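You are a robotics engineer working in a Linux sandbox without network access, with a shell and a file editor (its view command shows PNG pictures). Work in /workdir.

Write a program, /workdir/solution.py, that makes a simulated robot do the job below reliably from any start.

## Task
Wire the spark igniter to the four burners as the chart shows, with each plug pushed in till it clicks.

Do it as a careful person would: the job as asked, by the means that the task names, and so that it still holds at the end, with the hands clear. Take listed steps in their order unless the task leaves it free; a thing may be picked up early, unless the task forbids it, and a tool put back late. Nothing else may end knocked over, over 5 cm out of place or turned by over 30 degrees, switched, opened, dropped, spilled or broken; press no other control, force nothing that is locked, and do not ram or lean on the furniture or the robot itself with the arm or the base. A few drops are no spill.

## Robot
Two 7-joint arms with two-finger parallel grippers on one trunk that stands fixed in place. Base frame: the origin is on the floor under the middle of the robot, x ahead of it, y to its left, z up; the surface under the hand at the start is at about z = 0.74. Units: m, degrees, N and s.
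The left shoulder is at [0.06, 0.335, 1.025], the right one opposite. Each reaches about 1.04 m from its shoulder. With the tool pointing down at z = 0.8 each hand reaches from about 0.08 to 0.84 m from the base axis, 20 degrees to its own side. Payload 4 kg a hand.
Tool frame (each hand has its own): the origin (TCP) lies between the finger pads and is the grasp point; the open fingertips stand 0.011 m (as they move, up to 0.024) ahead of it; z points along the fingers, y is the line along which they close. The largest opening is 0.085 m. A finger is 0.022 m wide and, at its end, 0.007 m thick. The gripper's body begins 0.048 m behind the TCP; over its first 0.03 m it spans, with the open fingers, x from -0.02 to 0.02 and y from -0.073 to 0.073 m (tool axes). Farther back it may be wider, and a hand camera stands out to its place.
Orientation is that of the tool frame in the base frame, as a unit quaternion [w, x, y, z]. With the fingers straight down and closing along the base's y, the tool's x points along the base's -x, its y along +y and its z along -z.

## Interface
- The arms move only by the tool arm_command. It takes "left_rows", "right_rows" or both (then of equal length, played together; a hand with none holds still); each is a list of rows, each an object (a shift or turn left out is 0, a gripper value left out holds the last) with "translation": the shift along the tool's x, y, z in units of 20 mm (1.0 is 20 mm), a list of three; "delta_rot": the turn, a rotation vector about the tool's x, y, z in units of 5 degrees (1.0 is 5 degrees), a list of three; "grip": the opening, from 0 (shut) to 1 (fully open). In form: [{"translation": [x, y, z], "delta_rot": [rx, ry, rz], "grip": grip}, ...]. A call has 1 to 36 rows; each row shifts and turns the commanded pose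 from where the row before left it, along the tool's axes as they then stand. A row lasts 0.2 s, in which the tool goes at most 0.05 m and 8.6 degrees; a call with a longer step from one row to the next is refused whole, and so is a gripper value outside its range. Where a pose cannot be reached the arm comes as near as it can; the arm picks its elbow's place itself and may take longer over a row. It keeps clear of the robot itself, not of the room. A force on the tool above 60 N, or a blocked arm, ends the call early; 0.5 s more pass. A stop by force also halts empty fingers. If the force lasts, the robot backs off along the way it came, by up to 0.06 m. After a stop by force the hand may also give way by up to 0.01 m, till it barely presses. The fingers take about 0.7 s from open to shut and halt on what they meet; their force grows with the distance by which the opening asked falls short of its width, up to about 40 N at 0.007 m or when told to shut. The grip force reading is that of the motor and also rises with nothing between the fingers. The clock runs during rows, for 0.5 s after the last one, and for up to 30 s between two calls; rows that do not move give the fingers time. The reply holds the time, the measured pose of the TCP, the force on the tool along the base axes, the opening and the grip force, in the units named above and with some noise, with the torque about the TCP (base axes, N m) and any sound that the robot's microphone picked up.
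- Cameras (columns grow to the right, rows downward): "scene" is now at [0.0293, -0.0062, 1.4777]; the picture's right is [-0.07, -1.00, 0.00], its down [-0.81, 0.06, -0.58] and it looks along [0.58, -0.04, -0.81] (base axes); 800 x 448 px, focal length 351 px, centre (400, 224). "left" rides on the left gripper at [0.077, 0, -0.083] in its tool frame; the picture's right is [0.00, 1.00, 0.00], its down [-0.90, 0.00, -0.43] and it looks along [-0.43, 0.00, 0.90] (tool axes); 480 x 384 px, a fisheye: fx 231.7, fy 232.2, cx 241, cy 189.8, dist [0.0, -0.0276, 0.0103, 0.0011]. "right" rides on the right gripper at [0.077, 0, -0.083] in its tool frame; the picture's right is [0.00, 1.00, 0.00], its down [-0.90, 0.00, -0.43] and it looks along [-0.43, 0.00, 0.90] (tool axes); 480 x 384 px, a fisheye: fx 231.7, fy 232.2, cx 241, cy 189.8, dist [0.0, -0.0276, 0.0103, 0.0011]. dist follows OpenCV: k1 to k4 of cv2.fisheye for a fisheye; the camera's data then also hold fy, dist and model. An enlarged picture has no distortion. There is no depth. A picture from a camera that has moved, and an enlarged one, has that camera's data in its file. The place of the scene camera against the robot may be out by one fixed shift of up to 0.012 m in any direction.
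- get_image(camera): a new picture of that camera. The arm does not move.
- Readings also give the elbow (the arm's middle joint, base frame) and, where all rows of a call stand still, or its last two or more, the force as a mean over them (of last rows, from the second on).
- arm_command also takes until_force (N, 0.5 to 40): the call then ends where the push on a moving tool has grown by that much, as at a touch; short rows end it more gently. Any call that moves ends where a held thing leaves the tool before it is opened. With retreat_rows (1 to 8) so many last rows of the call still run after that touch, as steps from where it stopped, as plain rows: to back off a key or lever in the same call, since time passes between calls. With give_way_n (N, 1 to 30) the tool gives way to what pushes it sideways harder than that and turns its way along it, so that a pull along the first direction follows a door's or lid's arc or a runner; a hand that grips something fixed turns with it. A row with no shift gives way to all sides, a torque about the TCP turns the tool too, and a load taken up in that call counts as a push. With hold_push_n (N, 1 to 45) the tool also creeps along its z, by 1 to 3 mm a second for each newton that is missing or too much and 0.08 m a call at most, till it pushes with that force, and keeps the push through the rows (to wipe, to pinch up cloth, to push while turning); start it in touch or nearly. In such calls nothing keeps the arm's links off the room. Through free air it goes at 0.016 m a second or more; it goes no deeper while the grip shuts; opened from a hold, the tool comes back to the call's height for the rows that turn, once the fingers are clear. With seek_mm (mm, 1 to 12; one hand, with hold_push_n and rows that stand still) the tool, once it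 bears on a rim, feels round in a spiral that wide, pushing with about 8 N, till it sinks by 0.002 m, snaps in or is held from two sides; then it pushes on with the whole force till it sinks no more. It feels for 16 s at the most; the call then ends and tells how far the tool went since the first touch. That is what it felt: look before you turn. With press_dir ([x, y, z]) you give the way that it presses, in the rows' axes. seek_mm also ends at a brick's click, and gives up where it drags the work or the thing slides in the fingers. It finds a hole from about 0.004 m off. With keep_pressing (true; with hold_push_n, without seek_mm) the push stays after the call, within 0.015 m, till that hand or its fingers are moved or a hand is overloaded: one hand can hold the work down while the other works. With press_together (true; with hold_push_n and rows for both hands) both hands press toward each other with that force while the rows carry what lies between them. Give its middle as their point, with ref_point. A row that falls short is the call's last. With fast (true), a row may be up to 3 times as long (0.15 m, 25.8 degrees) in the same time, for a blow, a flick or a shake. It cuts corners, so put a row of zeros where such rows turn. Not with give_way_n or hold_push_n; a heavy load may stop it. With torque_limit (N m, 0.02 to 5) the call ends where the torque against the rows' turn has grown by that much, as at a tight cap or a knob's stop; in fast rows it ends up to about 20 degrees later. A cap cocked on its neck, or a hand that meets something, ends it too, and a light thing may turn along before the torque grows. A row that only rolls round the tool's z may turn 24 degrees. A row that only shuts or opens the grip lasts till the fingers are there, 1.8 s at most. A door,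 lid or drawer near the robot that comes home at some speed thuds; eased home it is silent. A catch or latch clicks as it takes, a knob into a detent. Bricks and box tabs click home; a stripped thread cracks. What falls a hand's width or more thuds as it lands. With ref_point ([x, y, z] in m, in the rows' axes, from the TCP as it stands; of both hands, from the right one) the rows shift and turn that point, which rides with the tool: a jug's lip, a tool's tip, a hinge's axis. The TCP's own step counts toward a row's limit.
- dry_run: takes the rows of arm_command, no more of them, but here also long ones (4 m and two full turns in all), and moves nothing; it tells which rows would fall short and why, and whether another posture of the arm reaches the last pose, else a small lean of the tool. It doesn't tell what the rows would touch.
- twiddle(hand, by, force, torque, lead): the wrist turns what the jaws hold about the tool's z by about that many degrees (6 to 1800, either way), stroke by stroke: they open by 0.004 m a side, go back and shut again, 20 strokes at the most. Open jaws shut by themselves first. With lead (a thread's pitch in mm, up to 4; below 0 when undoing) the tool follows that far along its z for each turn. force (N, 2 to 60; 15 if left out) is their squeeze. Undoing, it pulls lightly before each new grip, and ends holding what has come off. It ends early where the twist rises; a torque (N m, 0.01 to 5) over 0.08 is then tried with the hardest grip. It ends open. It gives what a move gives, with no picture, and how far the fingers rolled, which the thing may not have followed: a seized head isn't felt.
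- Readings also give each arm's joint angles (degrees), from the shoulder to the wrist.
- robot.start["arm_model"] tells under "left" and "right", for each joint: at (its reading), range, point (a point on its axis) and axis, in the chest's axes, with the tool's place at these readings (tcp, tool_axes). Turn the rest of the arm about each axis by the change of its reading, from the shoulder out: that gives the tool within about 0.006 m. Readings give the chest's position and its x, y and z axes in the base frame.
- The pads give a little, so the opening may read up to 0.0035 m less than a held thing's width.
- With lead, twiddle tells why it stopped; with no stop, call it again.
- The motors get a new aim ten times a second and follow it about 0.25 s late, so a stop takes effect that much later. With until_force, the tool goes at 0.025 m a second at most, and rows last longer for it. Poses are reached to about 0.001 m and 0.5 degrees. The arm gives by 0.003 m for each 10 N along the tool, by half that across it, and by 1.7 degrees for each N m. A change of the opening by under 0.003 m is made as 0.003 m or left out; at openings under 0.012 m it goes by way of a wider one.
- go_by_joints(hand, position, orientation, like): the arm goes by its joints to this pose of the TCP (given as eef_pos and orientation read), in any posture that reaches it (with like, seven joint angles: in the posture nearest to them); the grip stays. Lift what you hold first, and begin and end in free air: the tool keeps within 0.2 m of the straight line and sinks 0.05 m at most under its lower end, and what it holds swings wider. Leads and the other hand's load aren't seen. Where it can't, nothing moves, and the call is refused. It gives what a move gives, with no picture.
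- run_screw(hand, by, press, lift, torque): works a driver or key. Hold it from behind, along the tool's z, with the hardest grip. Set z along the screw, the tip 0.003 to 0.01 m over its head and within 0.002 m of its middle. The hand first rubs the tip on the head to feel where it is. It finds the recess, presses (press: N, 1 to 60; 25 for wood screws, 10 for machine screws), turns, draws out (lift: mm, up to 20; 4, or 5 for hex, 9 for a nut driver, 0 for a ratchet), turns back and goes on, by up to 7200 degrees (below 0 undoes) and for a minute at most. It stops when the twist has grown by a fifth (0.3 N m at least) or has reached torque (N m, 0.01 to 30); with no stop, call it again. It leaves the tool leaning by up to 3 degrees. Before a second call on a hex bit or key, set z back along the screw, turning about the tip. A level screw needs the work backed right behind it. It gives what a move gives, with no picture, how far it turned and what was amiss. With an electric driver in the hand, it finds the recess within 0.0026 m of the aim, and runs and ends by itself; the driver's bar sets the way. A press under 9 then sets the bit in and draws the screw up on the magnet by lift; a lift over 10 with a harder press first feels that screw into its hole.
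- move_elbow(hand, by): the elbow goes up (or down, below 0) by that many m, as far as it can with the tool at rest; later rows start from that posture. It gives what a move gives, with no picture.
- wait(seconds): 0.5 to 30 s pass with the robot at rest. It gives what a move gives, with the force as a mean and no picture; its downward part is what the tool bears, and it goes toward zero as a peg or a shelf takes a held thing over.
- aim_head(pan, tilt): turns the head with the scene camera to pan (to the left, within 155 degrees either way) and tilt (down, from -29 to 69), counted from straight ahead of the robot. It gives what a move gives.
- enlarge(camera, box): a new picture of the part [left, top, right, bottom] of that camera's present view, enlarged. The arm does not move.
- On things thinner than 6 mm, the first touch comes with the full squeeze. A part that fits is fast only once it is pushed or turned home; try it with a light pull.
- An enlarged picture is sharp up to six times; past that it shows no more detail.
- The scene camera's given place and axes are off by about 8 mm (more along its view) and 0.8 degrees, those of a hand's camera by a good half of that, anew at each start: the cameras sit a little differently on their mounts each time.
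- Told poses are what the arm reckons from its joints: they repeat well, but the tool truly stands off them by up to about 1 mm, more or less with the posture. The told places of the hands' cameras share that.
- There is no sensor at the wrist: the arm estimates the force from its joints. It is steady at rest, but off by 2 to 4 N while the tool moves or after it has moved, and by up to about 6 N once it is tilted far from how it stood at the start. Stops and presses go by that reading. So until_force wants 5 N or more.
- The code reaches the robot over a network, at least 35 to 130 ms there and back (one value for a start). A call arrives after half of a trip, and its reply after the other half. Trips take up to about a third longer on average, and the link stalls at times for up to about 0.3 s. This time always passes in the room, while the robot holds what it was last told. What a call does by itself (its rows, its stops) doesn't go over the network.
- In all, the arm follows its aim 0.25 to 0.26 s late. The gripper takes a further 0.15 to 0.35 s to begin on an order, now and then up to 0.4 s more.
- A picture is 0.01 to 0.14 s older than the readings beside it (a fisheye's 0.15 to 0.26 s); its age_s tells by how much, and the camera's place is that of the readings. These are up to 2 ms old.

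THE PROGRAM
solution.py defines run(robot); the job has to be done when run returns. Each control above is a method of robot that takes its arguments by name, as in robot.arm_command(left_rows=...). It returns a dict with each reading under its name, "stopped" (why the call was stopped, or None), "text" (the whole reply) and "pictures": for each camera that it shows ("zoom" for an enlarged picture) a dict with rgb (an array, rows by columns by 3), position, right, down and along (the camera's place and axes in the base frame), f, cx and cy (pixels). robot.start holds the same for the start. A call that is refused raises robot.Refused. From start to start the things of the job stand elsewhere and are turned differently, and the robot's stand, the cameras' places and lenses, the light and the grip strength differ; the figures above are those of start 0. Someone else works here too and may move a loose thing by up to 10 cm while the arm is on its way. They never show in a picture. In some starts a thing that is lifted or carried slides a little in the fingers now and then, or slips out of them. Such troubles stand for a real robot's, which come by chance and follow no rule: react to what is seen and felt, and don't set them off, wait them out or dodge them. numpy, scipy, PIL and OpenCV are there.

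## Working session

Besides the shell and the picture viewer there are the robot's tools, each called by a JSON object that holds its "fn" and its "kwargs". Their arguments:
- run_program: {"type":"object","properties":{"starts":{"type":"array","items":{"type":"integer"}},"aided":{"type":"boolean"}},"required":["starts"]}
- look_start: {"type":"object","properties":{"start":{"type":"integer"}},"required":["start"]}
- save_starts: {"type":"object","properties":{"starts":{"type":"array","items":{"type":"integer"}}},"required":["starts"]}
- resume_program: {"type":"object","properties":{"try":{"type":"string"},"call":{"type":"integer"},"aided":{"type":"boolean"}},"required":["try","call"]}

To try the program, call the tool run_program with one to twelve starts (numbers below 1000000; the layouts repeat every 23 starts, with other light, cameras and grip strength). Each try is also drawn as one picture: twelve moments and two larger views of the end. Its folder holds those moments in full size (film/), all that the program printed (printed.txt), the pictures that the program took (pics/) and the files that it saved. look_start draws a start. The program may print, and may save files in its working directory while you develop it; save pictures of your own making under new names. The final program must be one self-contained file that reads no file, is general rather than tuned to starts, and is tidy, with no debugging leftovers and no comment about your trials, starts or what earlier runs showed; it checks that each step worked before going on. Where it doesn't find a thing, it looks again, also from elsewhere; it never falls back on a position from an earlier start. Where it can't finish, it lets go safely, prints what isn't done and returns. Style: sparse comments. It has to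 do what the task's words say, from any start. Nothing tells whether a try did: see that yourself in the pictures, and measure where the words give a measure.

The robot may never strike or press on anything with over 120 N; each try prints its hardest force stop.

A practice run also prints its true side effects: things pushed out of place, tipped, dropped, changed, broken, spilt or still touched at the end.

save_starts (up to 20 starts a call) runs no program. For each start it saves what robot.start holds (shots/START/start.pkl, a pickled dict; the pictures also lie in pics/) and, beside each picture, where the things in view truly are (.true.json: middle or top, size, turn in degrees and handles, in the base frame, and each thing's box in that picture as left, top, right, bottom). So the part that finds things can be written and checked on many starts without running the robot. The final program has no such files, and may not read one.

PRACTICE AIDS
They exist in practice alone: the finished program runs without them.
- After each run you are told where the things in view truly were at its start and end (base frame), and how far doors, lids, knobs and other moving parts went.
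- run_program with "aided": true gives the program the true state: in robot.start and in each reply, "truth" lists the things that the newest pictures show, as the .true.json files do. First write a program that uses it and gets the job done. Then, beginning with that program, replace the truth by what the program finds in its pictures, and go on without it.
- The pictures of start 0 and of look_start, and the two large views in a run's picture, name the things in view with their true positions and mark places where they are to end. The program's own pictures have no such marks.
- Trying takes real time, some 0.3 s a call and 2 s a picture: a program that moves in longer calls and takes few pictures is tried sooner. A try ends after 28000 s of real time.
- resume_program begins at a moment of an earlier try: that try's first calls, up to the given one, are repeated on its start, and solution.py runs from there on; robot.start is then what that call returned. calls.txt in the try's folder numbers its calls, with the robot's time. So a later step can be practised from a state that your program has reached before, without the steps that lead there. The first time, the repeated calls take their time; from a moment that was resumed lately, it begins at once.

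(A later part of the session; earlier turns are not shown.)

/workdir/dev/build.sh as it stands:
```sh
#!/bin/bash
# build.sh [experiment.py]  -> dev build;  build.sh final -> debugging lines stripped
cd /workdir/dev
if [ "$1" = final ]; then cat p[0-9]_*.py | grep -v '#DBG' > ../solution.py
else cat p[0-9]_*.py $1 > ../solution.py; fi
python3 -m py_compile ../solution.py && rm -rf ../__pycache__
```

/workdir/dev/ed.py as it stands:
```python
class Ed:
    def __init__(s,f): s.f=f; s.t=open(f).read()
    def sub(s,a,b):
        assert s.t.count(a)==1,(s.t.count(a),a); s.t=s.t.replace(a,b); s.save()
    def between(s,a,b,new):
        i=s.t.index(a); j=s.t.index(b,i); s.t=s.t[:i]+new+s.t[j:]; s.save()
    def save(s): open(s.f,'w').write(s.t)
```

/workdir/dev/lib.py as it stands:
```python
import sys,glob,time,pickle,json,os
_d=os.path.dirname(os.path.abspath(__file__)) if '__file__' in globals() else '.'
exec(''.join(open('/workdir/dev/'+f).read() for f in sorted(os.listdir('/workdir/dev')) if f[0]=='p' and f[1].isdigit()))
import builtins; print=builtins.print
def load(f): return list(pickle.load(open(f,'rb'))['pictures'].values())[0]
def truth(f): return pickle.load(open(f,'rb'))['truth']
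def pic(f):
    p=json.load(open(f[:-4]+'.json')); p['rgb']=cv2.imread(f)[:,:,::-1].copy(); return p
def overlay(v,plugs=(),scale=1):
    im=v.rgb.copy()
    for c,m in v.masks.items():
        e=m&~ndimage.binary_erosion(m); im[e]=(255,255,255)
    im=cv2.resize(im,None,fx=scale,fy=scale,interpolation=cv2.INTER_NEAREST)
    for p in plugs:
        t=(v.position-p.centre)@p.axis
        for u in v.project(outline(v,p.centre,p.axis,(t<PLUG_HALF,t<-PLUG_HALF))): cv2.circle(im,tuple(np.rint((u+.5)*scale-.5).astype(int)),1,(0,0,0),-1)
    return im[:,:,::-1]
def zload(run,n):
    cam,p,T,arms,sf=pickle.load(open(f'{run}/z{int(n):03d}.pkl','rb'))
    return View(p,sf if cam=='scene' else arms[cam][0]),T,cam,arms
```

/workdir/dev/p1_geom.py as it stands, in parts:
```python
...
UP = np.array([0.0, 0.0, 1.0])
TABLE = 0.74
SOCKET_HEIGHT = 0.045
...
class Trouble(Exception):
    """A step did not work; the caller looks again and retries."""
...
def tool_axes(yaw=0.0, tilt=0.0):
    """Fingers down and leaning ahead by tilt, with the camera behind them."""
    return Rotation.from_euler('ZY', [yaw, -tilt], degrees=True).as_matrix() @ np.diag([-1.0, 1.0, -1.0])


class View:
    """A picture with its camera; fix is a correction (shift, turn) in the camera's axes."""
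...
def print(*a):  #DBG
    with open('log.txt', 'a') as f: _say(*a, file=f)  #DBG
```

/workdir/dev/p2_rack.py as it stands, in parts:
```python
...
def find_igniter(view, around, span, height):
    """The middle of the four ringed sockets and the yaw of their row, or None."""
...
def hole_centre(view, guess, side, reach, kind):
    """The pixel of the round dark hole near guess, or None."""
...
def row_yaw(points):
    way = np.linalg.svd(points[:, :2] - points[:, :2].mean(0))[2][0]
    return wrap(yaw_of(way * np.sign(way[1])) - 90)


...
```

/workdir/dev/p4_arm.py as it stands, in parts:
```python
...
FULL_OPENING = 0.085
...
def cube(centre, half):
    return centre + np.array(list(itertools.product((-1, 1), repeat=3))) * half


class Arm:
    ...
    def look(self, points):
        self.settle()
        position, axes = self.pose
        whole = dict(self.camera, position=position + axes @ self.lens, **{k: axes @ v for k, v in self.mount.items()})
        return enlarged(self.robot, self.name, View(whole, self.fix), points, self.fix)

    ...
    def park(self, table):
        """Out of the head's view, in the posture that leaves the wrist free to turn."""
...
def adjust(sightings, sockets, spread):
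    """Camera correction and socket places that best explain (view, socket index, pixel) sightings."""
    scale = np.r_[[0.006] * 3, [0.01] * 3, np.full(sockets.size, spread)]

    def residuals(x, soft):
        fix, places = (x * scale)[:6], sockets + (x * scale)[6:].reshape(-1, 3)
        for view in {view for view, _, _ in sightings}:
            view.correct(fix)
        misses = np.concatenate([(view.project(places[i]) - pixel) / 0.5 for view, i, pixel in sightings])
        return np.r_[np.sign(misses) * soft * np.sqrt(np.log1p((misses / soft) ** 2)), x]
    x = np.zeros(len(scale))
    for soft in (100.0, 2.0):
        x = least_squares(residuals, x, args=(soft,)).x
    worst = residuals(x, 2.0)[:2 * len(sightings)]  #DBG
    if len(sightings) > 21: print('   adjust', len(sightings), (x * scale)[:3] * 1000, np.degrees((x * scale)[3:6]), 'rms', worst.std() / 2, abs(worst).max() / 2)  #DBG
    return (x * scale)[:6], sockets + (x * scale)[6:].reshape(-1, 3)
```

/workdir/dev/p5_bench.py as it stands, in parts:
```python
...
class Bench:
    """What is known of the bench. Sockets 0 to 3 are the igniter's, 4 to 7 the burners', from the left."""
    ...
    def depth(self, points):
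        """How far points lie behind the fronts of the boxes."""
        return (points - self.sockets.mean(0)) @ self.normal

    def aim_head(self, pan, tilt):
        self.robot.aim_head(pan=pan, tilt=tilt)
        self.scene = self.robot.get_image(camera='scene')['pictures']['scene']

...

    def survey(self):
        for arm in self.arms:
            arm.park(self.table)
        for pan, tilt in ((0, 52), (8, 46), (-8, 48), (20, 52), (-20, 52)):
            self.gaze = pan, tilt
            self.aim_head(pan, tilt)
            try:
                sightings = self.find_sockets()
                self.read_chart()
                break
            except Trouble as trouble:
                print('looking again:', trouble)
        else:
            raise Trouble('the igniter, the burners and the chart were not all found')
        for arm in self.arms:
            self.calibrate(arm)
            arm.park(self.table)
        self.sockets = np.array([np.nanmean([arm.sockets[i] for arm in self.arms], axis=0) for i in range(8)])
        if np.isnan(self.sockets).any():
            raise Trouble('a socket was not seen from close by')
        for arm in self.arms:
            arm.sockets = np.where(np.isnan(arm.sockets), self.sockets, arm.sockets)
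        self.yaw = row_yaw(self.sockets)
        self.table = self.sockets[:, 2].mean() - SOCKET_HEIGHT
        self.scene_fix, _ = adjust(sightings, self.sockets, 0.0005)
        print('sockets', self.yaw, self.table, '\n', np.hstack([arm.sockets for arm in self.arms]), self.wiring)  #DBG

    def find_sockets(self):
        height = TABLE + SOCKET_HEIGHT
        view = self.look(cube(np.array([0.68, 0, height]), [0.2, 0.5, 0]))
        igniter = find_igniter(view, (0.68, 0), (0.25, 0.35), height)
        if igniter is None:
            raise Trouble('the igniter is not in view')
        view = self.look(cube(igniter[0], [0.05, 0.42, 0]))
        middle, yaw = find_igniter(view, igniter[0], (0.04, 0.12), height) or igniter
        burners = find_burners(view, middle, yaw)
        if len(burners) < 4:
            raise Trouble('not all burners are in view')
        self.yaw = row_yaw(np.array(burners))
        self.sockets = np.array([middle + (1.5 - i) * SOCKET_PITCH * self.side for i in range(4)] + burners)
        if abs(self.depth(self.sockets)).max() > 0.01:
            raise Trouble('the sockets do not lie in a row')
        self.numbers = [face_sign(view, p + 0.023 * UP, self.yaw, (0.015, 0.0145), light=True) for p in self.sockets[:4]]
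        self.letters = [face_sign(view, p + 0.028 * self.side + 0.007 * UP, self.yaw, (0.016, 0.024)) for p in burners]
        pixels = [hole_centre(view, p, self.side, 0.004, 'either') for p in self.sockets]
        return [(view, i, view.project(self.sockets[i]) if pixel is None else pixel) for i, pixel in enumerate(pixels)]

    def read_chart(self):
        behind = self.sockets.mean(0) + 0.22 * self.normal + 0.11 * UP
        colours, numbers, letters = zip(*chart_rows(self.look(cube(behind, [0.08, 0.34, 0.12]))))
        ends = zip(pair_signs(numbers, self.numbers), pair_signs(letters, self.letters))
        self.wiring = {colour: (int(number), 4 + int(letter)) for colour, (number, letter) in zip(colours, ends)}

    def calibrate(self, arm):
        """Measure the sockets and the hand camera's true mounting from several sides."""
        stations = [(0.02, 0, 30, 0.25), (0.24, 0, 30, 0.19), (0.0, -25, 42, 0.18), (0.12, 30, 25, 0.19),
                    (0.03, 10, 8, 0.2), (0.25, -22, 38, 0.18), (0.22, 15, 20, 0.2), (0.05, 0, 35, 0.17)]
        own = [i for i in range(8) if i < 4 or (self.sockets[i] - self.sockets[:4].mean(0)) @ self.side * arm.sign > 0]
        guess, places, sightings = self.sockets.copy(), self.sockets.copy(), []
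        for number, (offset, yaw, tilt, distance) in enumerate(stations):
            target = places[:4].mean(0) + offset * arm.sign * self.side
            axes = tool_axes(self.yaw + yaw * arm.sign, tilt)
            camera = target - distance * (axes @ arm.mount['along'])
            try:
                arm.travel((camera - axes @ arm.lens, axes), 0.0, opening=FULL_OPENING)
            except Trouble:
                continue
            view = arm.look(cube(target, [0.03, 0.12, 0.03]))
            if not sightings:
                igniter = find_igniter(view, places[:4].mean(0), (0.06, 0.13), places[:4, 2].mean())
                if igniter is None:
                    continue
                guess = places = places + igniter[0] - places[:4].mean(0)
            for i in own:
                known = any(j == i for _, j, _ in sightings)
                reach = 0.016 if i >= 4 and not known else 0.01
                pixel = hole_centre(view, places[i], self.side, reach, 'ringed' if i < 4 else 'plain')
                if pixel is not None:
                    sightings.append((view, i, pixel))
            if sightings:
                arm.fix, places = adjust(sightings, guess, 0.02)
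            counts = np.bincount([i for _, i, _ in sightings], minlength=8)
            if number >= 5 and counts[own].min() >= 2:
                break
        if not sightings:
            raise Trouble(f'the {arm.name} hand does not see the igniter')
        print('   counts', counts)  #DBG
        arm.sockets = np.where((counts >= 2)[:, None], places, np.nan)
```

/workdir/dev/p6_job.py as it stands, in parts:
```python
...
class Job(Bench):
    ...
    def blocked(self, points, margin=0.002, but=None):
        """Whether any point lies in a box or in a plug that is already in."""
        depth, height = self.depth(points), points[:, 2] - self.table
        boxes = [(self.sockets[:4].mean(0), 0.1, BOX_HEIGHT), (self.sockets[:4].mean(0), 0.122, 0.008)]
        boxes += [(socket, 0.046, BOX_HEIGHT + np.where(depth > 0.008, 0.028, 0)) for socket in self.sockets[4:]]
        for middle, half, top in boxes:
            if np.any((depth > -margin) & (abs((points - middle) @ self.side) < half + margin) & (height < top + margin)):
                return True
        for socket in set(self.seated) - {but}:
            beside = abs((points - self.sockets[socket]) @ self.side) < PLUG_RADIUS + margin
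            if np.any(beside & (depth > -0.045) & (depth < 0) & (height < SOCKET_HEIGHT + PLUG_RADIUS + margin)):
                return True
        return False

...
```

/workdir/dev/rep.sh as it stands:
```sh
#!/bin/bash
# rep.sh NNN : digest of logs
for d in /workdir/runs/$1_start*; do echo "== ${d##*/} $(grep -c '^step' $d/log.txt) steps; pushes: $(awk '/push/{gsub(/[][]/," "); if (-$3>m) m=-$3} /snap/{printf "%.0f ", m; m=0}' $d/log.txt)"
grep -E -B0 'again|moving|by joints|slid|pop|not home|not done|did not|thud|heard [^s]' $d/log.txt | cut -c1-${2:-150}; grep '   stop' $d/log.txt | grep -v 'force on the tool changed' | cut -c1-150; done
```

```bash
cd /workdir/dev; cp p5_bench.py p5.bak; python3 - <<'E'
from ed import Ed
e=Ed('p5_bench.py')
e.between("    def survey(self):","    def find_sockets(self):",'''    def survey(self):
        for self.gaze in ((0, 52), (8, 46), (-8, 48), (20, 52), (-20, 52)):
            try:
                for arm in self.arms:
                    arm.park(self.table)
                self.aim_head(*self.gaze)
                sightings = self.find_sockets()
                self.read_chart()
                self.measure_sockets()
                self.scene_fix, _ = adjust(sightings, self.sockets, 0.0005)
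                return
            except (Trouble, self.robot.Refused) as trouble:
                print('looking again:', trouble)
        raise Trouble('the igniter, the burners and the chart were not all found')

    def measure_sockets(self):
        seen = []
        for arm in self.arms:
            seen.append(self.calibrate(arm))
            arm.park(self.table)
        seen = np.array(seen)[..., None]
        if not seen.any(0).all():
            raise Trouble('a socket was not seen from close by')
        self.sockets = (seen * [arm.sockets for arm in self.arms]).sum(0) / seen.sum(0)
        for arm, own in zip(self.arms, seen):
            arm.sockets = np.where(own, arm.sockets, self.sockets)
        self.yaw = row_yaw(self.sockets)
        self.table = self.sockets[:, 2].mean() - SOCKET_HEIGHT
        print('sockets', self.yaw, self.table, '\\n', np.hstack([arm.sockets for arm in self.arms]), self.wiring)  #DBG

''')
i=e.t.index("    def calibrate(self, arm):")
e.t=e.t[:i]+'''    def calibrate(self, arm):
        """Measure the sockets and the hand camera's true mounting from several sides; returns which were seen."""
        stations = [(0.02, 0, 30, 0.25), (0.24, 0, 30, 0.19), (0.0, -25, 42, 0.18), (0.12, 30, 25, 0.19),
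                    (0.03, 10, 8, 0.2), (0.25, -22, 38, 0.18), (0.22, 15, 20, 0.2), (0.05, 0, 35, 0.17),
                    (0.29, 0, 35, 0.17), (0.18, 0, 35, 0.17)]
        middle, head = self.sockets[:4].mean(0), self.scene['position']
        own = [i for i in range(8) if i < 4 or (self.sockets[i] - middle) @ self.side * arm.sign > 0]
        guess, places, sightings, counts = self.sockets, self.sockets, [], np.zeros(8, int)
        for number, (offset, yaw, tilt, distance) in enumerate(stations):
            target = places[:4].mean(0) + offset * arm.sign * self.side
            axes = tool_axes(self.yaw + yaw * arm.sign, tilt)
            camera = target - distance * (axes @ arm.mount['along'])
            try:
                arm.travel((camera - axes @ arm.lens, axes), 0.0, opening=FULL_OPENING)
            except Trouble:
                continue
            view = arm.look(cube(target, [0.03, 0.12, 0.03]))
            if not sightings:
                igniter = find_igniter(view, middle, (0.06, 0.13), middle[2])
                if igniter is None:
                    continue
                scale = np.linalg.norm(igniter[0] - head) / np.linalg.norm(middle - head)
                guess = places = igniter[0] + scale * (self.sockets - middle)
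            for i in own:
                reach = 0.025 if i >= 4 and not counts[i] else 0.01
                pixel = hole_centre(view, places[i], self.side, reach, 'ringed' if i < 4 else 'plain')
                if pixel is not None:
                    sightings.append((view, i, pixel))
                    counts[i] += 1
            if sightings:
                arm.fix, places = adjust(sightings, guess, 0.02)
            if number >= 5 and counts[own].min() >= 2:
                break
        if counts[:4].min() < 2:
            raise Trouble(f'the {arm.name} hand does not see the igniter')
        print('   counts', counts, 'guess off', ((places - guess)[own] * 1000).round(0).tolist(), 'z', places[own, 2].mean())  #DBG
        # The views tell the height least well, so the bench's known height counts where they agree with it.
        if abs((places - guess)[own, 2].mean()) < 0.01:
            arm.fix, places = adjust(sightings, guess, (0.02, 0.02, 0.0012))
        arm.sockets = places
        return counts >= 2


'''
e.save()
e=Ed('p4_arm.py')
e.sub("np.full(sockets.size, spread)]","np.broadcast_to(spread, sockets.shape).ravel()]")
E
cat > t11.py <<'E'
exec(open('/workdir/dev/lib.py').read())
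import types
for run in sys.argv[1:]:
    zs=[pickle.load(open(f,'rb')) for f in sorted(glob.glob(run+'/z*.pkl'))]
    sc=[z for z in zs if z[0]=='scene'][:3]
    first=[]
    for z in zs[3:]:
        if z[0]=='scene': break
        first.append(z)
    b=Bench.__new__(Bench); b.yaw=0; b.table=TABLE; b.scene=sc[0][1]; b.wiring={}
    it=iter(sc); b.look=lambda p: View(next(it)[1])
    b.find_sockets()
    b.arms=[]
    for name in ('left','right'):
        a=types.SimpleNamespace(name=name,sign=1 if name=='left' else -1,fix=np.zeros(6),mount={'along':UP},lens=UP)
        a.pics=[z[1] for z in first if z[0]==name]
        def travel(*x,a=a,**k):
            if not a.pics: raise Trouble('x')
        a.travel=travel; a.look=lambda p,a=a: View(a.pics.pop(0),a.fix); a.park=lambda t:None
        b.arms.append(a)
    print('==',run)
    try: b.measure_sockets()
    except Trouble as t: print(t)
E
cd /workdir; python3 dev/t11.py runs/015_start2 runs/015_start7 runs/012_start12 runs/014_start19 2>&1 | cut -c1-200
```

```text
== runs/015_start2
   adjust 26 [ 5.0849  4.5989 11.0314] [-0.0394 -0.0797 -0.0422] rms 0.13070660777497528 0.29051505649755355
   counts [6 5 5 3 3 4 0 0] guess off [[8.0, 9.0, 0.0], [8.0, 7.0, 1.0], [7.0, 6.0, 1.0], [7.0, 5.0, 0.0], [9.0, 4.0, 0.0], [9.0, 9.0, 0.0]] z 0.7854450414817863
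   adjust 26 [ 5.029   4.2922 11.2029] [-0.0327 -0.0668 -0.0485] rms 0.13382434849490984 0.2681734360927819
   adjust 24 [ 2.218   3.8336 -3.9225] [-0.163  -0.2448 -0.1469] rms 0.10300425133574945 0.23343584236026013
   counts [3 3 5 6 0 0 4 3] guess off [[7.0, 7.0, -0.0], [6.0, 6.0, -0.0], [6.0, 5.0, -0.0], [5.0, 4.0, -0.0], [3.0, 11.0, -0.0], [1.0, 16.0, -0.0]] z 0.7846600348548045
   adjust 24 [ 2.1965  4.0474 -4.0506] [-0.1637 -0.2286 -0.152 ] rms 0.10442984553551746 0.24642804247482294
sockets -0.07248941217244464 0.7400082884875335 
 [[ 0.6495  0.0695  0.7851  0.649   0.0694  0.7848]
 [ 0.6493  0.0236  0.7852  0.649   0.0234  0.7848]
 [ 0.6492 -0.0223  0.7853  0.6489 -0.0225  0.7849]
 [ 0.6494 -0.0682  0.7851  0.6489 -0.0685  0.7849]
 [ 0.6494  0.3053  0.785   0.6494  0.3053  0.785 ]
 [ 0.6494  0.1855  0.785   0.6494  0.1855  0.785 ]
 [ 0.6487 -0.1844  0.785   0.6487 -0.1844  0.785 ]
 [ 0.6487 -0.304   0.785   0.6487 -0.304   0.785 ]] {}
== runs/015_start7
   adjust 24 [-0.9038  4.1417 -9.2407] [ 0.3005 -0.1337  0.0635] rms 0.21812429802455613 0.6083130237616057
   counts [5 5 4 3 2 5 0 0] guess off [[10.0, -1.0, -2.0], [9.0, -2.0, -2.0], [9.0, -3.0, -2.0], [8.0, -4.0, -2.0], [14.0, -5.0, -2.0], [10.0, -7.0, -2.0]] z 0.7831928494861059
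   adjust 24 [-0.7161  5.441  -9.9278] [ 0.2723 -0.2096  0.1045] rms 0.23841506423249756 0.6600153037243593
   adjust 25 [-5.965   4.336   2.1541] [ 0.0434 -0.0111 -0.2249] rms 0.16556758159879612 0.4983382291992854
   counts [3 4 5 6 0 0 4 3] guess off [[5.0, -4.0, 4.0], [4.0, -4.0, 4.0], [3.0, -5.0, 4.0], [2.0, -5.0, 4.0], [-3.0, 2.0, 4.0], [-6.0, 6.0, 4.0]] z 0.7886798153925464
   adjust 25 [-5.5458  1.6706  3.7348] [ 0.0963 -0.1472 -0.189 ] rms 0.2855090148141309 0.8287560706954895
sockets 0.13184354240456742 0.7401786458033041 
 [[ 0.599   0.0193  0.7846  0.6007  0.0186  0.7861]
 [ 0.5991 -0.0267  0.7846  0.601  -0.0274  0.7858]
 [ 0.5994 -0.0728  0.7842  0.6007 -0.0735  0.7858]
 [ 0.5994 -0.1188  0.7843  0.6005 -0.1195  0.7858]
 [ 0.5991  0.2548  0.7849  0.5991  0.2548  0.7849]
 [ 0.5988  0.135   0.7849  0.5988  0.135   0.7849]
 [ 0.6002 -0.2358  0.7856  0.6002 -0.2358  0.7856]
 [ 0.6003 -0.3559  0.7854  0.6003 -0.3559  0.7854]] {}
== runs/012_start12
   adjust 24 [-0.2148  0.5342 -5.1577] [0.0373 0.0833 0.2751] rms 0.42135492367810956 1.4499816616805994
   counts [6 5 3 3 3 4 0 0] guess off [[-5.0, 1.0, 5.0], [-4.0, 1.0, 5.0], [-4.0, 0.0, 5.0], [-3.0, -0.0, 5.0], [-7.0, 5.0, 5.0], [-5.0, 2.0, 5.0]] z 0.7897113505957369
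   adjust 24 [-0.8439 -3.3031 -2.6996] [0.0611 0.2425 0.2529] rms 0.49210109098971977 1.1169548316395017
   adjust 24 [ 5.0178 -3.2662 -6.3062] [0.0949 0.0966 0.0358] rms 0.0726943911464685 0.18900080390083931
   counts [3 3 5 6 0 0 4 3] guess off [[-6.0, 5.0, 1.0], [-5.0, 5.0, 1.0], [-5.0, 5.0, 1.0], [-4.0, 4.0, 1.0], [-3.0, 3.0, 1.0], [-3.0, 4.0, 1.0]] z 0.7860891740458015
   adjust 24 [ 5.1329 -3.9915 -5.8604] [0.1009 0.0527 0.0508] rms 0.09933852225153385 0.21719062051139748
sockets -0.041780174990748264 0.7403841109503361 
 [[ 0.6997  0.0182  0.7856  0.7007  0.019   0.7852]
 [ 0.6996 -0.0278  0.7855  0.7006 -0.027   0.7853]
 [ 0.6981 -0.0731  0.786   0.7007 -0.073   0.7852]
 [ 0.6981 -0.1189  0.7859  0.7007 -0.1191  0.7852]
 [ 0.7013  0.2552  0.7852  0.7013  0.2552  0.7852]
 [ 0.7002  0.1348  0.7853  0.7002  0.1348  0.7853]
 [ 0.7007 -0.2351  0.7853  0.7007 -0.2351  0.7853]
 [ 0.7006 -0.3551  0.7854  0.7006 -0.3551  0.7854]] {}
== runs/014_start19
   adjust 25 [-4.6759 -3.5961  1.8946] [0.2793 0.0084 0.6373] rms 0.19459438506885643 0.5364909688540916
   counts [6 5 4 3 3 4 0 0] guess off [[-1.0, -5.0, -2.0], [-1.0, -5.0, -2.0], [-1.0, -5.0, -3.0], [-1.0, -5.0, -3.0], [-0.0, -1.0, -3.0], [-1.0, -3.0, -3.0]] z 0.7823698631549117
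   adjust 25 [-4.5039 -1.7128  0.8061] [ 0.251  -0.1082  0.6803] rms 0.2565980326201905 0.5708765694119463
   adjust 24 [-0.1468  0.5212 -2.1974] [-0.1806 -0.5404 -0.1972] rms 0.13632718338258384 0.3477518321523921
   counts [3 3 5 6 0 0 4 3] guess off [[1.0, 3.0, -0.0], [1.0, 2.0, 0.0], [1.0, 2.0, 0.0], [1.0, 2.0, 0.0], [1.0, 1.0, 0.0], [1.0, -2.0, 0.0]] z 0.7850734844876306
   adjust 24 [-0.1449  0.4608 -2.1582] [-0.1786 -0.5451 -0.1965] rms 0.13634334112898586 0.3528724119652688
sockets 0.045281828361453336 0.7397201285441043 
 [[ 0.599   0.0688  0.7845  0.5999  0.0684  0.7849]
 [ 0.5989  0.0229  0.7845  0.5999  0.0223  0.785 ]
 [ 0.5989 -0.023   0.7845  0.5999 -0.0236  0.785 ]
 [ 0.599  -0.069   0.7844  0.5999 -0.0696  0.7851]
 [ 0.5996  0.3049  0.7842  0.5996  0.3049  0.7842]
 [ 0.5993  0.1847  0.7844  0.5993  0.1847  0.7844]
 [ 0.5998 -0.1857  0.7851  0.5998 -0.1857  0.7851]
 [ 0.6    -0.3057  0.7851  0.6    -0.3057  0.7851]] {}
```

```bash
cd /workdir; python3 - <<'E'
import json,glob,os
for s in (0,2,9,12,20):
    f=glob.glob(f'shots/{s}/pics/*scene*.true.json')[0]
    t=json.load(open(f)); th=t['things'] if isinstance(t,dict) else t
    print(s,[{k:v for k,v in x.items() if k!='box'} for x in th if 'plug' not in x['name'] and 'lead' not in x['name']])
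E
grep -n BOX_DEPTH dev/p*.py
```

```text
0 []
2 []
9 []
12 []
20 []
dev/p1_geom.py:18:BOX_DEPTH = 0.13
```

View /workdir/runs/014_start22/film.png

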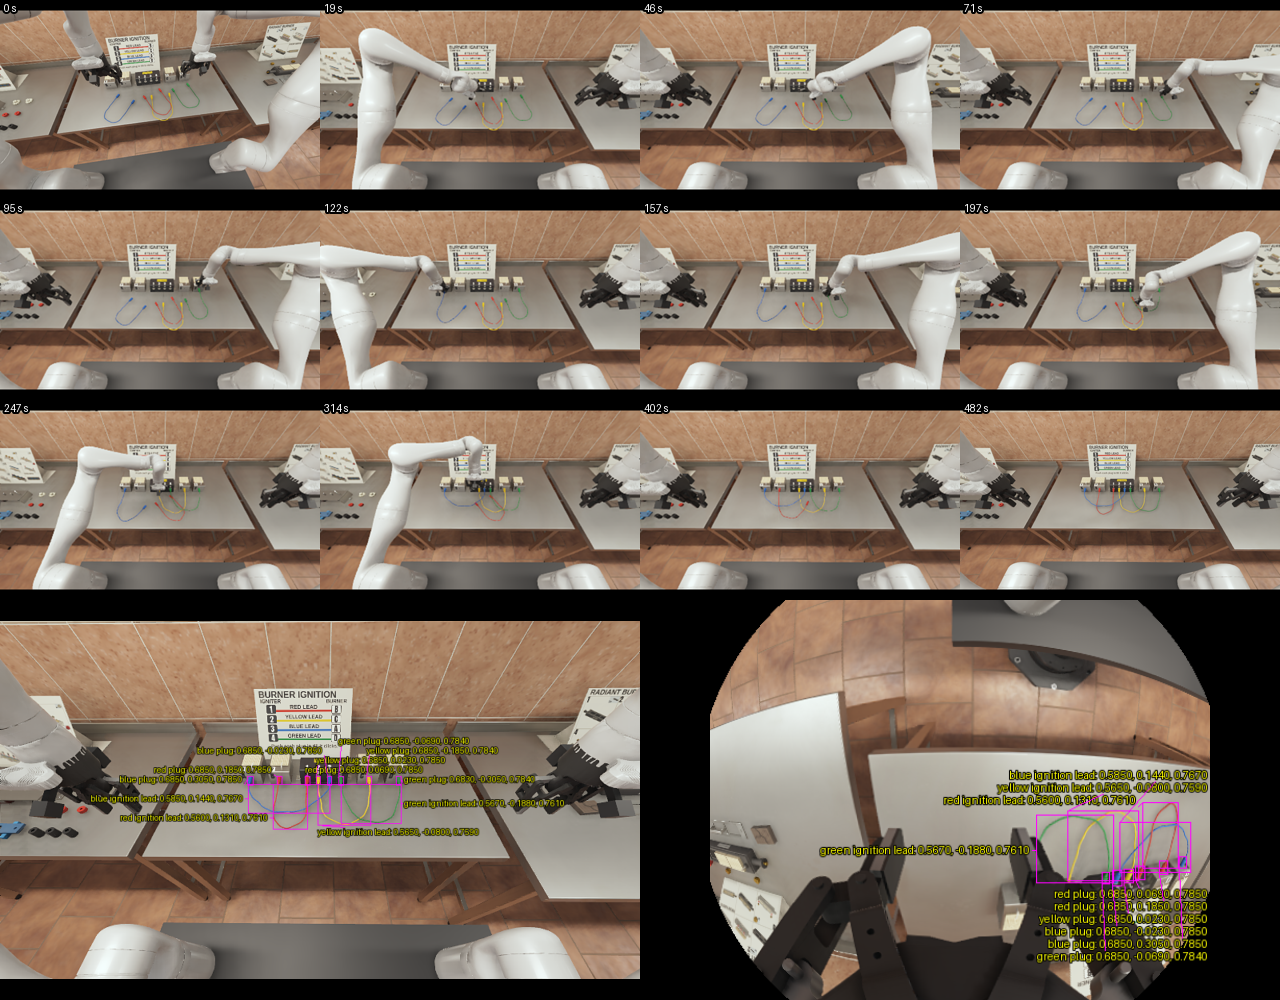

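```bash
cd /workdir/dev; python3 - <<'E'
from ed import Ed
e=Ed('p1_geom.py'); e.sub("BOX_DEPTH = 0.13","CHART_DEPTH = 0.11")
e=Ed('p5_bench.py')
e.sub("""                arm.fix, places = adjust(sightings, guess, 0.02)
""","""                arm.fix, places = adjust(sightings, guess, 0.02)
                places[counts == 0] += (places - guess)[counts > 0].mean(0)
""")
e=Ed('p6_job.py')
e.sub('''"""Whether any point lies in a box or in a plug that is already in."""''','''"""Whether any point lies in a box, in the chart or in a plug that is already in."""''')
e.sub("""                return True
        return False

    def can_reach""","""                return True
        return depth.max() > CHART_DEPTH - margin

    def can_reach""")
E
grep -n "but" p6_job.py; cd ..; python3 dev/t11.py runs/015_start2 2>&1 | cut -c1-200 | head -20; cd dev; ./build.sh; tail -5 ../solution.py
```

```text
72:    def blocked(self, points, margin=0.002, but=None):
80:        for socket in set(self.seated) - {but}:
== runs/015_start2
   adjust 26 [ 5.0859  4.5989 11.0318] [-0.0395 -0.0795 -0.0421] rms 0.13061850381302437 0.2905708166232983
   counts [6 5 5 3 3 4 0 0] guess off [[8.0, 9.0, 0.0], [8.0, 7.0, 1.0], [7.0, 6.0, 1.0], [7.0, 5.0, 0.0], [9.0, 4.0, 0.0], [9.0, 9.0, 0.0]] z 0.7854449999944312
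   adjust 26 [ 5.03    4.2922 11.2033] [-0.0328 -0.0666 -0.0484] rms 0.13373732488252008 0.26823568714125884
   adjust 24 [ 2.218   3.834  -3.9225] [-0.163  -0.2448 -0.147 ] rms 0.10296528763200567 0.23254052285727952
   counts [3 3 5 6 0 0 4 3] guess off [[7.0, 7.0, -0.0], [6.0, 6.0, -0.0], [6.0, 5.0, -0.0], [5.0, 4.0, -0.0], [3.0, 11.0, -0.0], [1.0, 16.0, -0.0]] z 0.784660671874343
   adjust 24 [ 2.1965  4.0473 -4.0502] [-0.1636 -0.2287 -0.152 ] rms 0.10438539961563685 0.24552774397137228
sockets -0.07259161813328774 0.7400083831084102 
 [[ 0.6495  0.0695  0.7851  0.649   0.0694  0.7848]
 [ 0.6493  0.0236  0.7852  0.649   0.0234  0.7848]
 [ 0.6492 -0.0223  0.7853  0.6489 -0.0225  0.7849]
 [ 0.6494 -0.0682  0.7851  0.6489 -0.0685  0.7849]
 [ 0.6494  0.3053  0.785   0.6494  0.3053  0.785 ]
 [ 0.6494  0.1855  0.785   0.6494  0.1855  0.785 ]
 [ 0.6487 -0.1844  0.785   0.6487 -0.1844  0.785 ]
 [ 0.6487 -0.304   0.785   0.6487 -0.304   0.785 ]] {}
    except KeyboardInterrupt: pass  #DBG
    job.stand_clear()
    job.report()
    print('seated', job.seated)  #DBG
    _say('seated', len(job.seated), 'troubles', open('log.txt').read().count('trying again'), 'moves', open('log.txt').read().count('to a free place'))  #DBG
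```

```bash
cd /workdir/dev; python3 - <<'E'
from ed import Ed
e=Ed('p6_job.py')
e.sub("margin=0.002, but=None):","margin=0.002):")
e.sub("for socket in set(self.seated) - {but}:","for socket in self.seated:")
E
./build.sh
```

```text
(no output)
```

{"fn": "run_program", "kwargs": {"starts": [117,121,125,126,129,131,132,135]}}

```text
start 117: the program ran to its end; ended at 463 s after 344 calls; force stops 0; side effects: none; picture: runs/016_start117/film.png
truly, at the start (base frame, m): red ignition lead middle [0.457, 0.015, 0.744]; red plug middle [0.554, -0.089, 0.748], turned -107.0 degrees; red plug middle [0.601, 0.041, 0.748], turned -107.0 degrees; yellow ignition lead middle [0.394, -0.092, 0.743]; yellow plug middle [0.506, 0.004, 0.748], turned -75.0 degrees; yellow plug middle [0.531, -0.133, 0.748], turned -80.0 degrees; blue ignition lead middle [0.348, 0.112, 0.743]; blue plug middle [0.493, 0.113, 0.748], turned -60.0 degrees; blue plug middle [0.425, 0.235, 0.748], turned -61.0 degrees; green ignition lead middle [0.452, -0.21, 0.743]; green plug middle [0.608, -0.194, 0.748], turned -123.0 degrees; green plug middle [0.531, -0.311, 0.748], turned -123.0 degrees
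truly, at the end (base frame, m): red ignition lead middle [0.509, 0.129, 0.76]; red plug middle [0.635, 0.069, 0.784], turned -90.0 degrees; red plug middle [0.635, 0.185, 0.785], turned -90.0 degrees; yellow ignition lead middle [0.515, -0.077, 0.759]; yellow plug middle [0.635, 0.023, 0.785], turned -90.0 degrees; yellow plug middle [0.635, -0.185, 0.784], turned -90.0 degrees; blue ignition lead middle [0.538, 0.14, 0.761]; blue plug middle [0.635, -0.023, 0.785], turned -91.0 degrees; blue plug middle [0.635, 0.305, 0.785], turned -90.0 degrees; green ignition lead middle [0.521, -0.205, 0.762]; green plug middle [0.635, -0.069, 0.785], turned -90.0 degrees; green plug middle [0.635, -0.305, 0.785], turned -91.0 degrees
seated 8 troubles 0 moves 1

start 121: the program ran to its end; ended at 460 s after 336 calls; force stops 0; side effects: none; picture: runs/016_start121/film.png
truly, at the start (base frame, m): red ignition lead middle [0.501, 0.111, 0.744]; red plug middle [0.608, 0.023, 0.748], turned -105.0 degrees; red plug middle [0.645, 0.158, 0.748], turned -105.0 degrees; yellow ignition lead middle [0.513, 0.014, 0.743]; yellow plug middle [0.631, 0.098, 0.748], turned -84.0 degrees; yellow plug middle [0.647, -0.041, 0.748], turned -83.0 degrees; blue ignition lead middle [0.426, 0.287, 0.743]; blue plug middle [0.531, 0.186, 0.748], turned -105.0 degrees; blue plug middle [0.568, 0.32, 0.748], turned -105.0 degrees; green ignition lead middle [0.474, -0.221, 0.743]; green plug middle [0.601, -0.15, 0.748], turned -90.0 degrees; green plug middle [0.602, -0.29, 0.748], turned -90.0 degrees
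truly, at the end (base frame, m): red ignition lead middle [0.565, 0.099, 0.76]; red plug middle [0.685, 0.069, 0.785], turned -90.0 degrees; red plug middle [0.685, 0.185, 0.785], turned -90.0 degrees; yellow ignition lead middle [0.567, -0.065, 0.76]; yellow plug middle [0.685, 0.023, 0.785], turned -90.0 degrees; yellow plug middle [0.684, -0.185, 0.784], turned -90.0 degrees; blue ignition lead middle [0.585, 0.14, 0.768]; blue plug middle [0.685, -0.023, 0.785], turned -90.0 degrees; blue plug middle [0.685, 0.305, 0.784], turned -89.0 degrees; green ignition lead middle [0.568, -0.187, 0.759]; green plug middle [0.685, -0.069, 0.785], turned -90.0 degrees; green plug middle [0.685, -0.305, 0.785], turned -90.0 degrees
seated 8 troubles 0 moves 1

start 125: the program ran to its end; ended at 439 s after 324 calls; force stops 0; side effects: none; picture: runs/016_start125/film.png
truly, at the start (base frame, m): red ignition lead middle [0.495, 0.025, 0.743]; red plug middle [0.629, -0.029, 0.748], turned -83.0 degrees; red plug middle [0.612, 0.11, 0.748], turned -83.0 degrees; yellow ignition lead middle [0.525, -0.132, 0.743]; yellow plug middle [0.657, -0.072, 0.748], turned -94.0 degrees; yellow plug middle [0.647, -0.211, 0.748], turned -94.0 degrees; blue ignition lead middle [0.549, 0.311, 0.743]; blue plug middle [0.639, 0.197, 0.748], turned -113.0 degrees; blue plug middle [0.693, 0.326, 0.748], turned -113.0 degrees; green ignition lead middle [0.428, -0.287, 0.743]; green plug middle [0.571, -0.26, 0.748], turned -108.0 degrees; green plug middle [0.528, -0.393, 0.748], turned -108.0 degrees
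truly, at the end (base frame, m): red ignition lead middle [0.56, 0.074, 0.759]; red plug middle [0.685, 0.019, 0.784], turned -90.0 degrees; red plug middle [0.685, 0.135, 0.785], turned -90.0 degrees; yellow ignition lead middle [0.564, -0.13, 0.759]; yellow plug middle [0.684, -0.028, 0.784], turned -89.0 degrees; yellow plug middle [0.685, -0.235, 0.785], turned -90.0 degrees; blue ignition lead middle [0.585, 0.091, 0.767]; blue plug middle [0.685, -0.073, 0.785], turned -90.0 degrees; blue plug middle [0.685, 0.255, 0.785], turned -89.0 degrees; green ignition lead middle [0.567, -0.239, 0.76]; green plug middle [0.685, -0.119, 0.784], turned -90.0 degrees; green plug middle [0.684, -0.355, 0.784], turned -91.0 degrees
seated 8 troubles 0 moves 0

start 126: the program ran to its end; ended at 466 s after 339 calls; force stops 0; side effects: none; picture: runs/016_start126/film.png
truly, at the start (base frame, m): red ignition lead middle [0.456, 0.005, 0.743]; red plug middle [0.558, -0.099, 0.748], turned -107.0 degrees; red plug middle [0.598, 0.035, 0.748], turned -107.0 degrees; yellow ignition lead middle [0.543, -0.137, 0.744]; yellow plug middle [0.614, -0.014, 0.748], turned -60.0 degrees; yellow plug middle [0.684, -0.136, 0.748], turned -60.0 degrees; blue ignition lead middle [0.388, 0.2, 0.742]; blue plug middle [0.512, 0.126, 0.748], turned -92.0 degrees; blue plug middle [0.518, 0.264, 0.748], turned -92.0 degrees; green ignition lead middle [0.424, -0.337, 0.743]; green plug middle [0.506, -0.216, 0.748], turned -63.0 degrees; green plug middle [0.57, -0.341, 0.748], turned -63.0 degrees
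truly, at the end (base frame, m): red ignition lead middle [0.562, 0.111, 0.761]; red plug middle [0.685, 0.069, 0.785], turned -89.0 degrees; red plug middle [0.685, 0.185, 0.784], turned -90.0 degrees; yellow ignition lead middle [0.573, -0.06, 0.759]; yellow plug middle [0.685, 0.023, 0.784], turned -91.0 degrees; yellow plug middle [0.684, -0.185, 0.784], turned -89.0 degrees; blue ignition lead middle [0.586, 0.14, 0.765]; blue plug middle [0.684, -0.023, 0.784], turned -91.0 degrees; blue plug middle [0.685, 0.305, 0.785], turned -89.0 degrees; green ignition lead middle [0.568, -0.187, 0.76]; green plug middle [0.685, -0.069, 0.785], turned -89.0 degrees; green plug middle [0.684, -0.305, 0.784], turned -90.0 degrees
seated 8 troubles 0 moves 1

start 129: the program ran to its end; ended at 420 s after 334 calls; force stops 0; side effects: none; picture: runs/016_start129/film.png
truly, at the start (base frame, m): red ignition lead middle [0.37, 0.071, 0.743]; red plug middle [0.488, -0.014, 0.748], turned -97.0 degrees; red plug middle [0.505, 0.125, 0.748], turned -97.0 degrees; yellow ignition lead middle [0.381, -0.08, 0.743]; yellow plug middle [0.525, -0.058, 0.748], turned -110.0 degrees; yellow plug middle [0.477, -0.19, 0.748], turned -110.0 degrees; blue ignition lead middle [0.431, 0.277, 0.743]; blue plug middle [0.565, 0.219, 0.748], turned -84.0 degrees; blue plug middle [0.551, 0.359, 0.748], turned -84.0 degrees; green ignition lead middle [0.403, -0.34, 0.743]; green plug middle [0.54, -0.292, 0.748], turned -99.0 degrees; green plug middle [0.517, -0.43, 0.748], turned -99.0 degrees
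truly, at the end (base frame, m): red ignition lead middle [0.46, 0.074, 0.76]; red plug middle [0.585, 0.019, 0.785], turned -90.0 degrees; red plug middle [0.585, 0.135, 0.785], turned -90.0 degrees; yellow ignition lead middle [0.465, -0.13, 0.76]; yellow plug middle [0.585, -0.027, 0.785], turned -90.0 degrees; yellow plug middle [0.585, -0.235, 0.785], turned -90.0 degrees; blue ignition lead middle [0.485, 0.091, 0.768]; blue plug middle [0.585, -0.073, 0.785], turned -91.0 degrees; blue plug middle [0.585, 0.255, 0.785], turned -90.0 degrees; green ignition lead middle [0.467, -0.238, 0.761]; green plug middle [0.585, -0.119, 0.785], turned -90.0 degrees; green plug middle [0.585, -0.355, 0.785], turned -90.0 degrees
seated 8 troubles 0 moves 0

start 131: the program ran to its end; ended at 464 s after 338 calls; force stops 0; side effects: none; picture: runs/016_start131/film.png
truly, at the start (base frame, m): red ignition lead middle [0.378, 0.094, 0.744]; red plug middle [0.499, 0.009, 0.748], turned -101.0 degrees; red plug middle [0.511, 0.148, 0.748], turned -96.0 degrees; yellow ignition lead middle [0.43, 0.067, 0.743]; yellow plug middle [0.573, 0.064, 0.748], turned -118.0 degrees; yellow plug middle [0.507, -0.059, 0.748], turned -119.0 degrees; blue ignition lead middle [0.447, 0.354, 0.743]; blue plug middle [0.54, 0.242, 0.748], turned -111.0 degrees; blue plug middle [0.591, 0.372, 0.748], turned -111.0 degrees; green ignition lead middle [0.318, -0.134, 0.739]; green plug middle [0.424, -0.034, 0.748], turned -75.0 degrees; green plug middle [0.459, -0.168, 0.748], turned -75.0 degrees
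truly, at the end (base frame, m): red ignition lead middle [0.51, 0.182, 0.76]; red plug middle [0.635, 0.119, 0.785], turned -90.0 degrees; red plug middle [0.635, 0.235, 0.785], turned -90.0 degrees; yellow ignition lead middle [0.515, -0.025, 0.759]; yellow plug middle [0.635, 0.073, 0.784], turned -90.0 degrees; yellow plug middle [0.634, -0.135, 0.784], turned -91.0 degrees; blue ignition lead middle [0.535, 0.191, 0.767]; blue plug middle [0.635, 0.027, 0.785], turned -91.0 degrees; blue plug middle [0.635, 0.355, 0.785], turned -89.0 degrees; green ignition lead middle [0.518, -0.138, 0.761]; green plug middle [0.635, -0.019, 0.785], turned -90.0 degrees; green plug middle [0.634, -0.255, 0.784], turned -91.0 degrees
seated 8 troubles 0 moves 1

start 132: the program ran to its end; ended at 449 s after 336 calls; force stops 0; side effects: none; picture: runs/016_start132/film.png
truly, at the start (base frame, m): red ignition lead middle [0.406, -0.002, 0.743]; red plug middle [0.475, -0.129, 0.748], turned -123.0 degrees; red plug middle [0.553, -0.012, 0.748], turned -122.0 degrees; yellow ignition lead middle [0.321, -0.105, 0.744]; yellow plug middle [0.458, -0.053, 0.748], turned -93.0 degrees; yellow plug middle [0.438, -0.188, 0.748], turned -99.0 degrees; blue ignition lead middle [0.373, 0.296, 0.743]; blue plug middle [0.493, 0.213, 0.748], turned -96.0 degrees; blue plug middle [0.507, 0.353, 0.748], turned -96.0 degrees; green ignition lead middle [0.406, -0.393, 0.743]; green plug middle [0.524, -0.308, 0.748], turned -83.0 degrees; green plug middle [0.54, -0.447, 0.748], turned -83.0 degrees
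truly, at the end (base frame, m): red ignition lead middle [0.463, 0.057, 0.76]; red plug middle [0.585, 0.019, 0.785], turned -89.0 degrees; red plug middle [0.585, 0.135, 0.784], turned -90.0 degrees; yellow ignition lead middle [0.469, -0.11, 0.759]; yellow plug middle [0.585, -0.027, 0.785], turned -91.0 degrees; yellow plug middle [0.584, -0.235, 0.784], turned -91.0 degrees; blue ignition lead middle [0.485, 0.091, 0.768]; blue plug middle [0.584, -0.073, 0.784], turned -91.0 degrees; blue plug middle [0.585, 0.255, 0.785], turned -90.0 degrees; green ignition lead middle [0.468, -0.237, 0.76]; green plug middle [0.585, -0.119, 0.785], turned -90.0 degrees; green plug middle [0.585, -0.355, 0.785], turned -91.0 degrees
seated 8 troubles 0 moves 0

start 135: the program ran to its end; ended at 472 s after 337 calls; force stops 0; side effects: none; picture: runs/016_start135/film.png
truly, at the start (base frame, m): red ignition lead middle [0.432, -0.158, 0.743]; red plug middle [0.569, -0.205, 0.748], turned -80.0 degrees; red plug middle [0.545, -0.067, 0.748], turned -80.0 degrees; yellow ignition lead middle [0.371, -0.071, 0.744]; yellow plug middle [0.495, 0.003, 0.748], turned -88.0 degrees; yellow plug middle [0.501, -0.136, 0.748], turned -89.0 degrees; blue ignition lead middle [0.444, 0.286, 0.743]; blue plug middle [0.497, 0.151, 0.748], turned -130.0 degrees; blue plug middle [0.587, 0.258, 0.748], turned -130.0 degrees; green ignition lead middle [0.461, -0.389, 0.743]; green plug middle [0.571, -0.294, 0.748], turned -78.0 degrees; green plug middle [0.601, -0.43, 0.748], turned -78.0 degrees
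truly, at the end (base frame, m): red ignition lead middle [0.535, -0.034, 0.765]; red plug middle [0.634, -0.032, 0.785], turned -89.0 degrees; red plug middle [0.635, 0.084, 0.785], turned -89.0 degrees; yellow ignition lead middle [0.533, -0.137, 0.763]; yellow plug middle [0.635, -0.077, 0.785], turned -91.0 degrees; yellow plug middle [0.634, -0.285, 0.786], turned -91.0 degrees; blue ignition lead middle [0.536, 0.041, 0.765]; blue plug middle [0.635, -0.123, 0.785], turned -90.0 degrees; blue plug middle [0.635, 0.205, 0.785], turned -90.0 degrees; green ignition lead middle [0.518, -0.288, 0.759]; green plug middle [0.634, -0.169, 0.784], turned -90.0 degrees; green plug middle [0.634, -0.405, 0.784], turned -90.0 degrees
seated 8 troubles 0 moves 0
```

```bash
cd /workdir; dev/rep.sh 016; for r in runs/016_*; do echo $r; grep -E 'counts' $r/log.txt | cut -c1-40 | tr '\n' ' '; echo; grep 'touched at' $r/log.txt | awk '{printf "%s ", $3}'; echo; grep -o 'gap [-0-9.]*' $r/log.txt | awk '{printf "%s ", $2}'; echo; for k in top near held seat; do grep "^   $k" $r/log.txt | grep -o 'score [0-9.]*' | awk -v k=$k 'BEGIN{m=9}{if($2<m)m=$2}END{printf "%s %s  ", k, m}'; done; echo; grep gripped $r/log.txt | awk '{printf "%.4f ", $2}'; echo; done
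```

```text
== 016_start117 9 steps; pushes: 20 22 23 19 21 22 21 21 
moving the yellow plug to a free place
== 016_start121 9 steps; pushes: 23 20 18 22 19 24 22 20 
moving the yellow plug to a free place
== 016_start125 8 steps; pushes: 21 19 22 20 12 17 24 26 
   slid [ 0.645  -0.0269  0.7855] yaw -1.2 pitch -1.5 score 1.00 from guess [-1.3  0.  -0.4] -3.0 pic 126
== 016_start126 9 steps; pushes: 20 21 19 16 14 12 19 17 
moving the yellow plug to a free place
== 016_start129 8 steps; pushes: 27 24 22 24 21 18 23 22 
== 016_start131 9 steps; pushes: 12 19 25 22 16 14 20 21 
moving the red plug to a free place
== 016_start132 8 steps; pushes: 14 25 21 19 22 21 20 23 
== 016_start135 8 steps; pushes: 20 17 22 20 40 23 18 24 
runs/016_start117
   counts [6 4 3 3 3 4 0 0] guess off [[    counts [3 3 4 6 0 0 4 3] guess off [[ 
-0.0015 -0.0016 -0.0021 -0.0017 -0.0015 -0.0012 -0.0013 -0.0007 -0.0020 
-0.3 -0.9 -0.6 -0.8 -0.4 0.0 -0.3 0.0 -0.7 -0.2 -0.7 -1.1 -0.2 -0.5 -0.1 -0.2 
top 0.81  near 0.94  held 1.00  seat 1.00  
0.0160 0.0156 0.0156 0.0160 0.0160 0.0160 0.0160 0.0032 0.0160 
runs/016_start121
   counts [6 5 4 3 3 4 0 0] guess off [[    counts [3 5 5 6 0 0 4 3] guess off [[ 
-0.0024 -0.0017 -0.0022 -0.0014 -0.0014 -0.0015 -0.0010 -0.0027 -0.0013 
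-0.6 -0.2 -0.5 -0.1 -0.2 -0.1 0.3 -0.5 -0.3 -0.3 -0.5 -0.2 -0.4 -0.3 0.1 -0.6 
top 0.96  near 0.98  held 1.00  seat 1.00  
0.0161 0.0161 0.0161 0.0161 0.0161 0.0161 0.0029 0.0156 0.0161 
runs/016_start125
   counts [5 4 4 3 3 4 0 0] guess off [[    counts [3 4 5 6 0 0 5 2] guess off [[ 
-0.0023 -0.0013 -0.0024 -0.0015 -0.0011 -0.0027 -0.0024 -0.0029 
0.4 -0.8 1.3 -0.6 -0.6 1.6 0.3 0.6 0.6 0.1 -0.8 -0.8 -0.0 0.3 0.5 1.4 
top 0.96  near 0.98  held 0.79  seat 1.00  
0.0161 0.0161 0.0156 0.0161 0.0161 0.0156 0.0156 0.0161 
runs/016_start126
   counts [6 5 3 3 3 4 0 0] guess off [[    counts [3 5 5 6 0 0 4 3] guess off [[ 
-0.0019 -0.0016 -0.0025 -0.0014 -0.0019 -0.0024 -0.0029 -0.0010 -0.0025 
0.3 -0.4 0.0 -0.3 -0.0 -0.0 0.7 0.1 0.0 -0.3 -0.3 -0.6 0.6 -0.1 0.1 0.3 
top 0.94  near 0.86  held 1.00  seat 1.00  
0.0160 0.0160 0.0160 0.0160 0.0160 0.0160 0.0160 0.0036 0.0160 
runs/016_start129
   counts [6 5 3 3 3 4 0 0] guess off [[    counts [3 4 5 6 0 0 4 3] guess off [[ 
-0.0015 -0.0017 -0.0018 -0.0019 -0.0020 -0.0018 -0.0014 -0.0015 
-0.1 -0.5 -0.3 -0.2 -0.3 -0.3 -0.4 -0.2 -0.5 -0.7 -0.4 -0.3 -0.5 -0.3 -0.3 -0.1 
top 0.96  near 0.89  held 1.00  seat 1.00  
0.0157 0.0159 0.0159 0.0157 0.0157 0.0159 0.0157 0.0159 
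runs/016_start131
   counts [6 4 3 3 3 4 0 0] guess off [[    counts [3 4 5 6 0 0 4 2] guess off [[ 
-0.0017 -0.0020 -0.0020 -0.0024 -0.0017 -0.0015 -0.0010 -0.0019 -0.0018 
-0.8 0.0 -0.2 0.0 -0.1 -0.4 -0.5 -0.2 0.2 -0.4 -0.3 -1.0 -0.3 -0.3 0.1 -0.3 
top 0.87  near 0.89  held 1.00  seat 1.00  
0.0159 0.0159 0.0156 0.0159 0.0159 0.0159 0.0159 0.0159 0.0159 
runs/016_start132
   counts [6 5 4 3 3 5 0 0] guess off [[    counts [3 4 5 6 0 0 4 2] guess off [[ 
-0.0016 -0.0019 -0.0019 -0.0016 -0.0019 -0.0029 -0.0013 -0.0017 
-0.6 -0.3 -0.3 -0.4 -0.3 0.6 0.5 -0.2 -0.0 -0.4 -0.2 -0.1 0.0 -0.4 0.2 -0.6 
top 0.85  near 0.85  held 1.00  seat 1.00  
0.0158 0.0158 0.0155 0.0158 0.0158 0.0158 0.0158 0.0155 
runs/016_start135
   counts [6 5 4 3 3 4 0 0] guess off [[    counts [3 5 5 6 0 0 4 3] guess off [[ 
-0.0018 -0.0009 -0.0016 -0.0013 -0.0011 -0.0021 -0.0011 -0.0011 
0.6 -0.4 -0.3 0.0 -0.3 0.3 -0.6 -0.5 -0.3 -0.2 -0.4 -0.4 -0.2 0.2 -0.5 0.6 
top 0.96  near 0.79  held 1.00  seat 1.00  
0.0160 0.0160 0.0160 0.0160 0.0156 0.0160 0.0156 0.0156 
```

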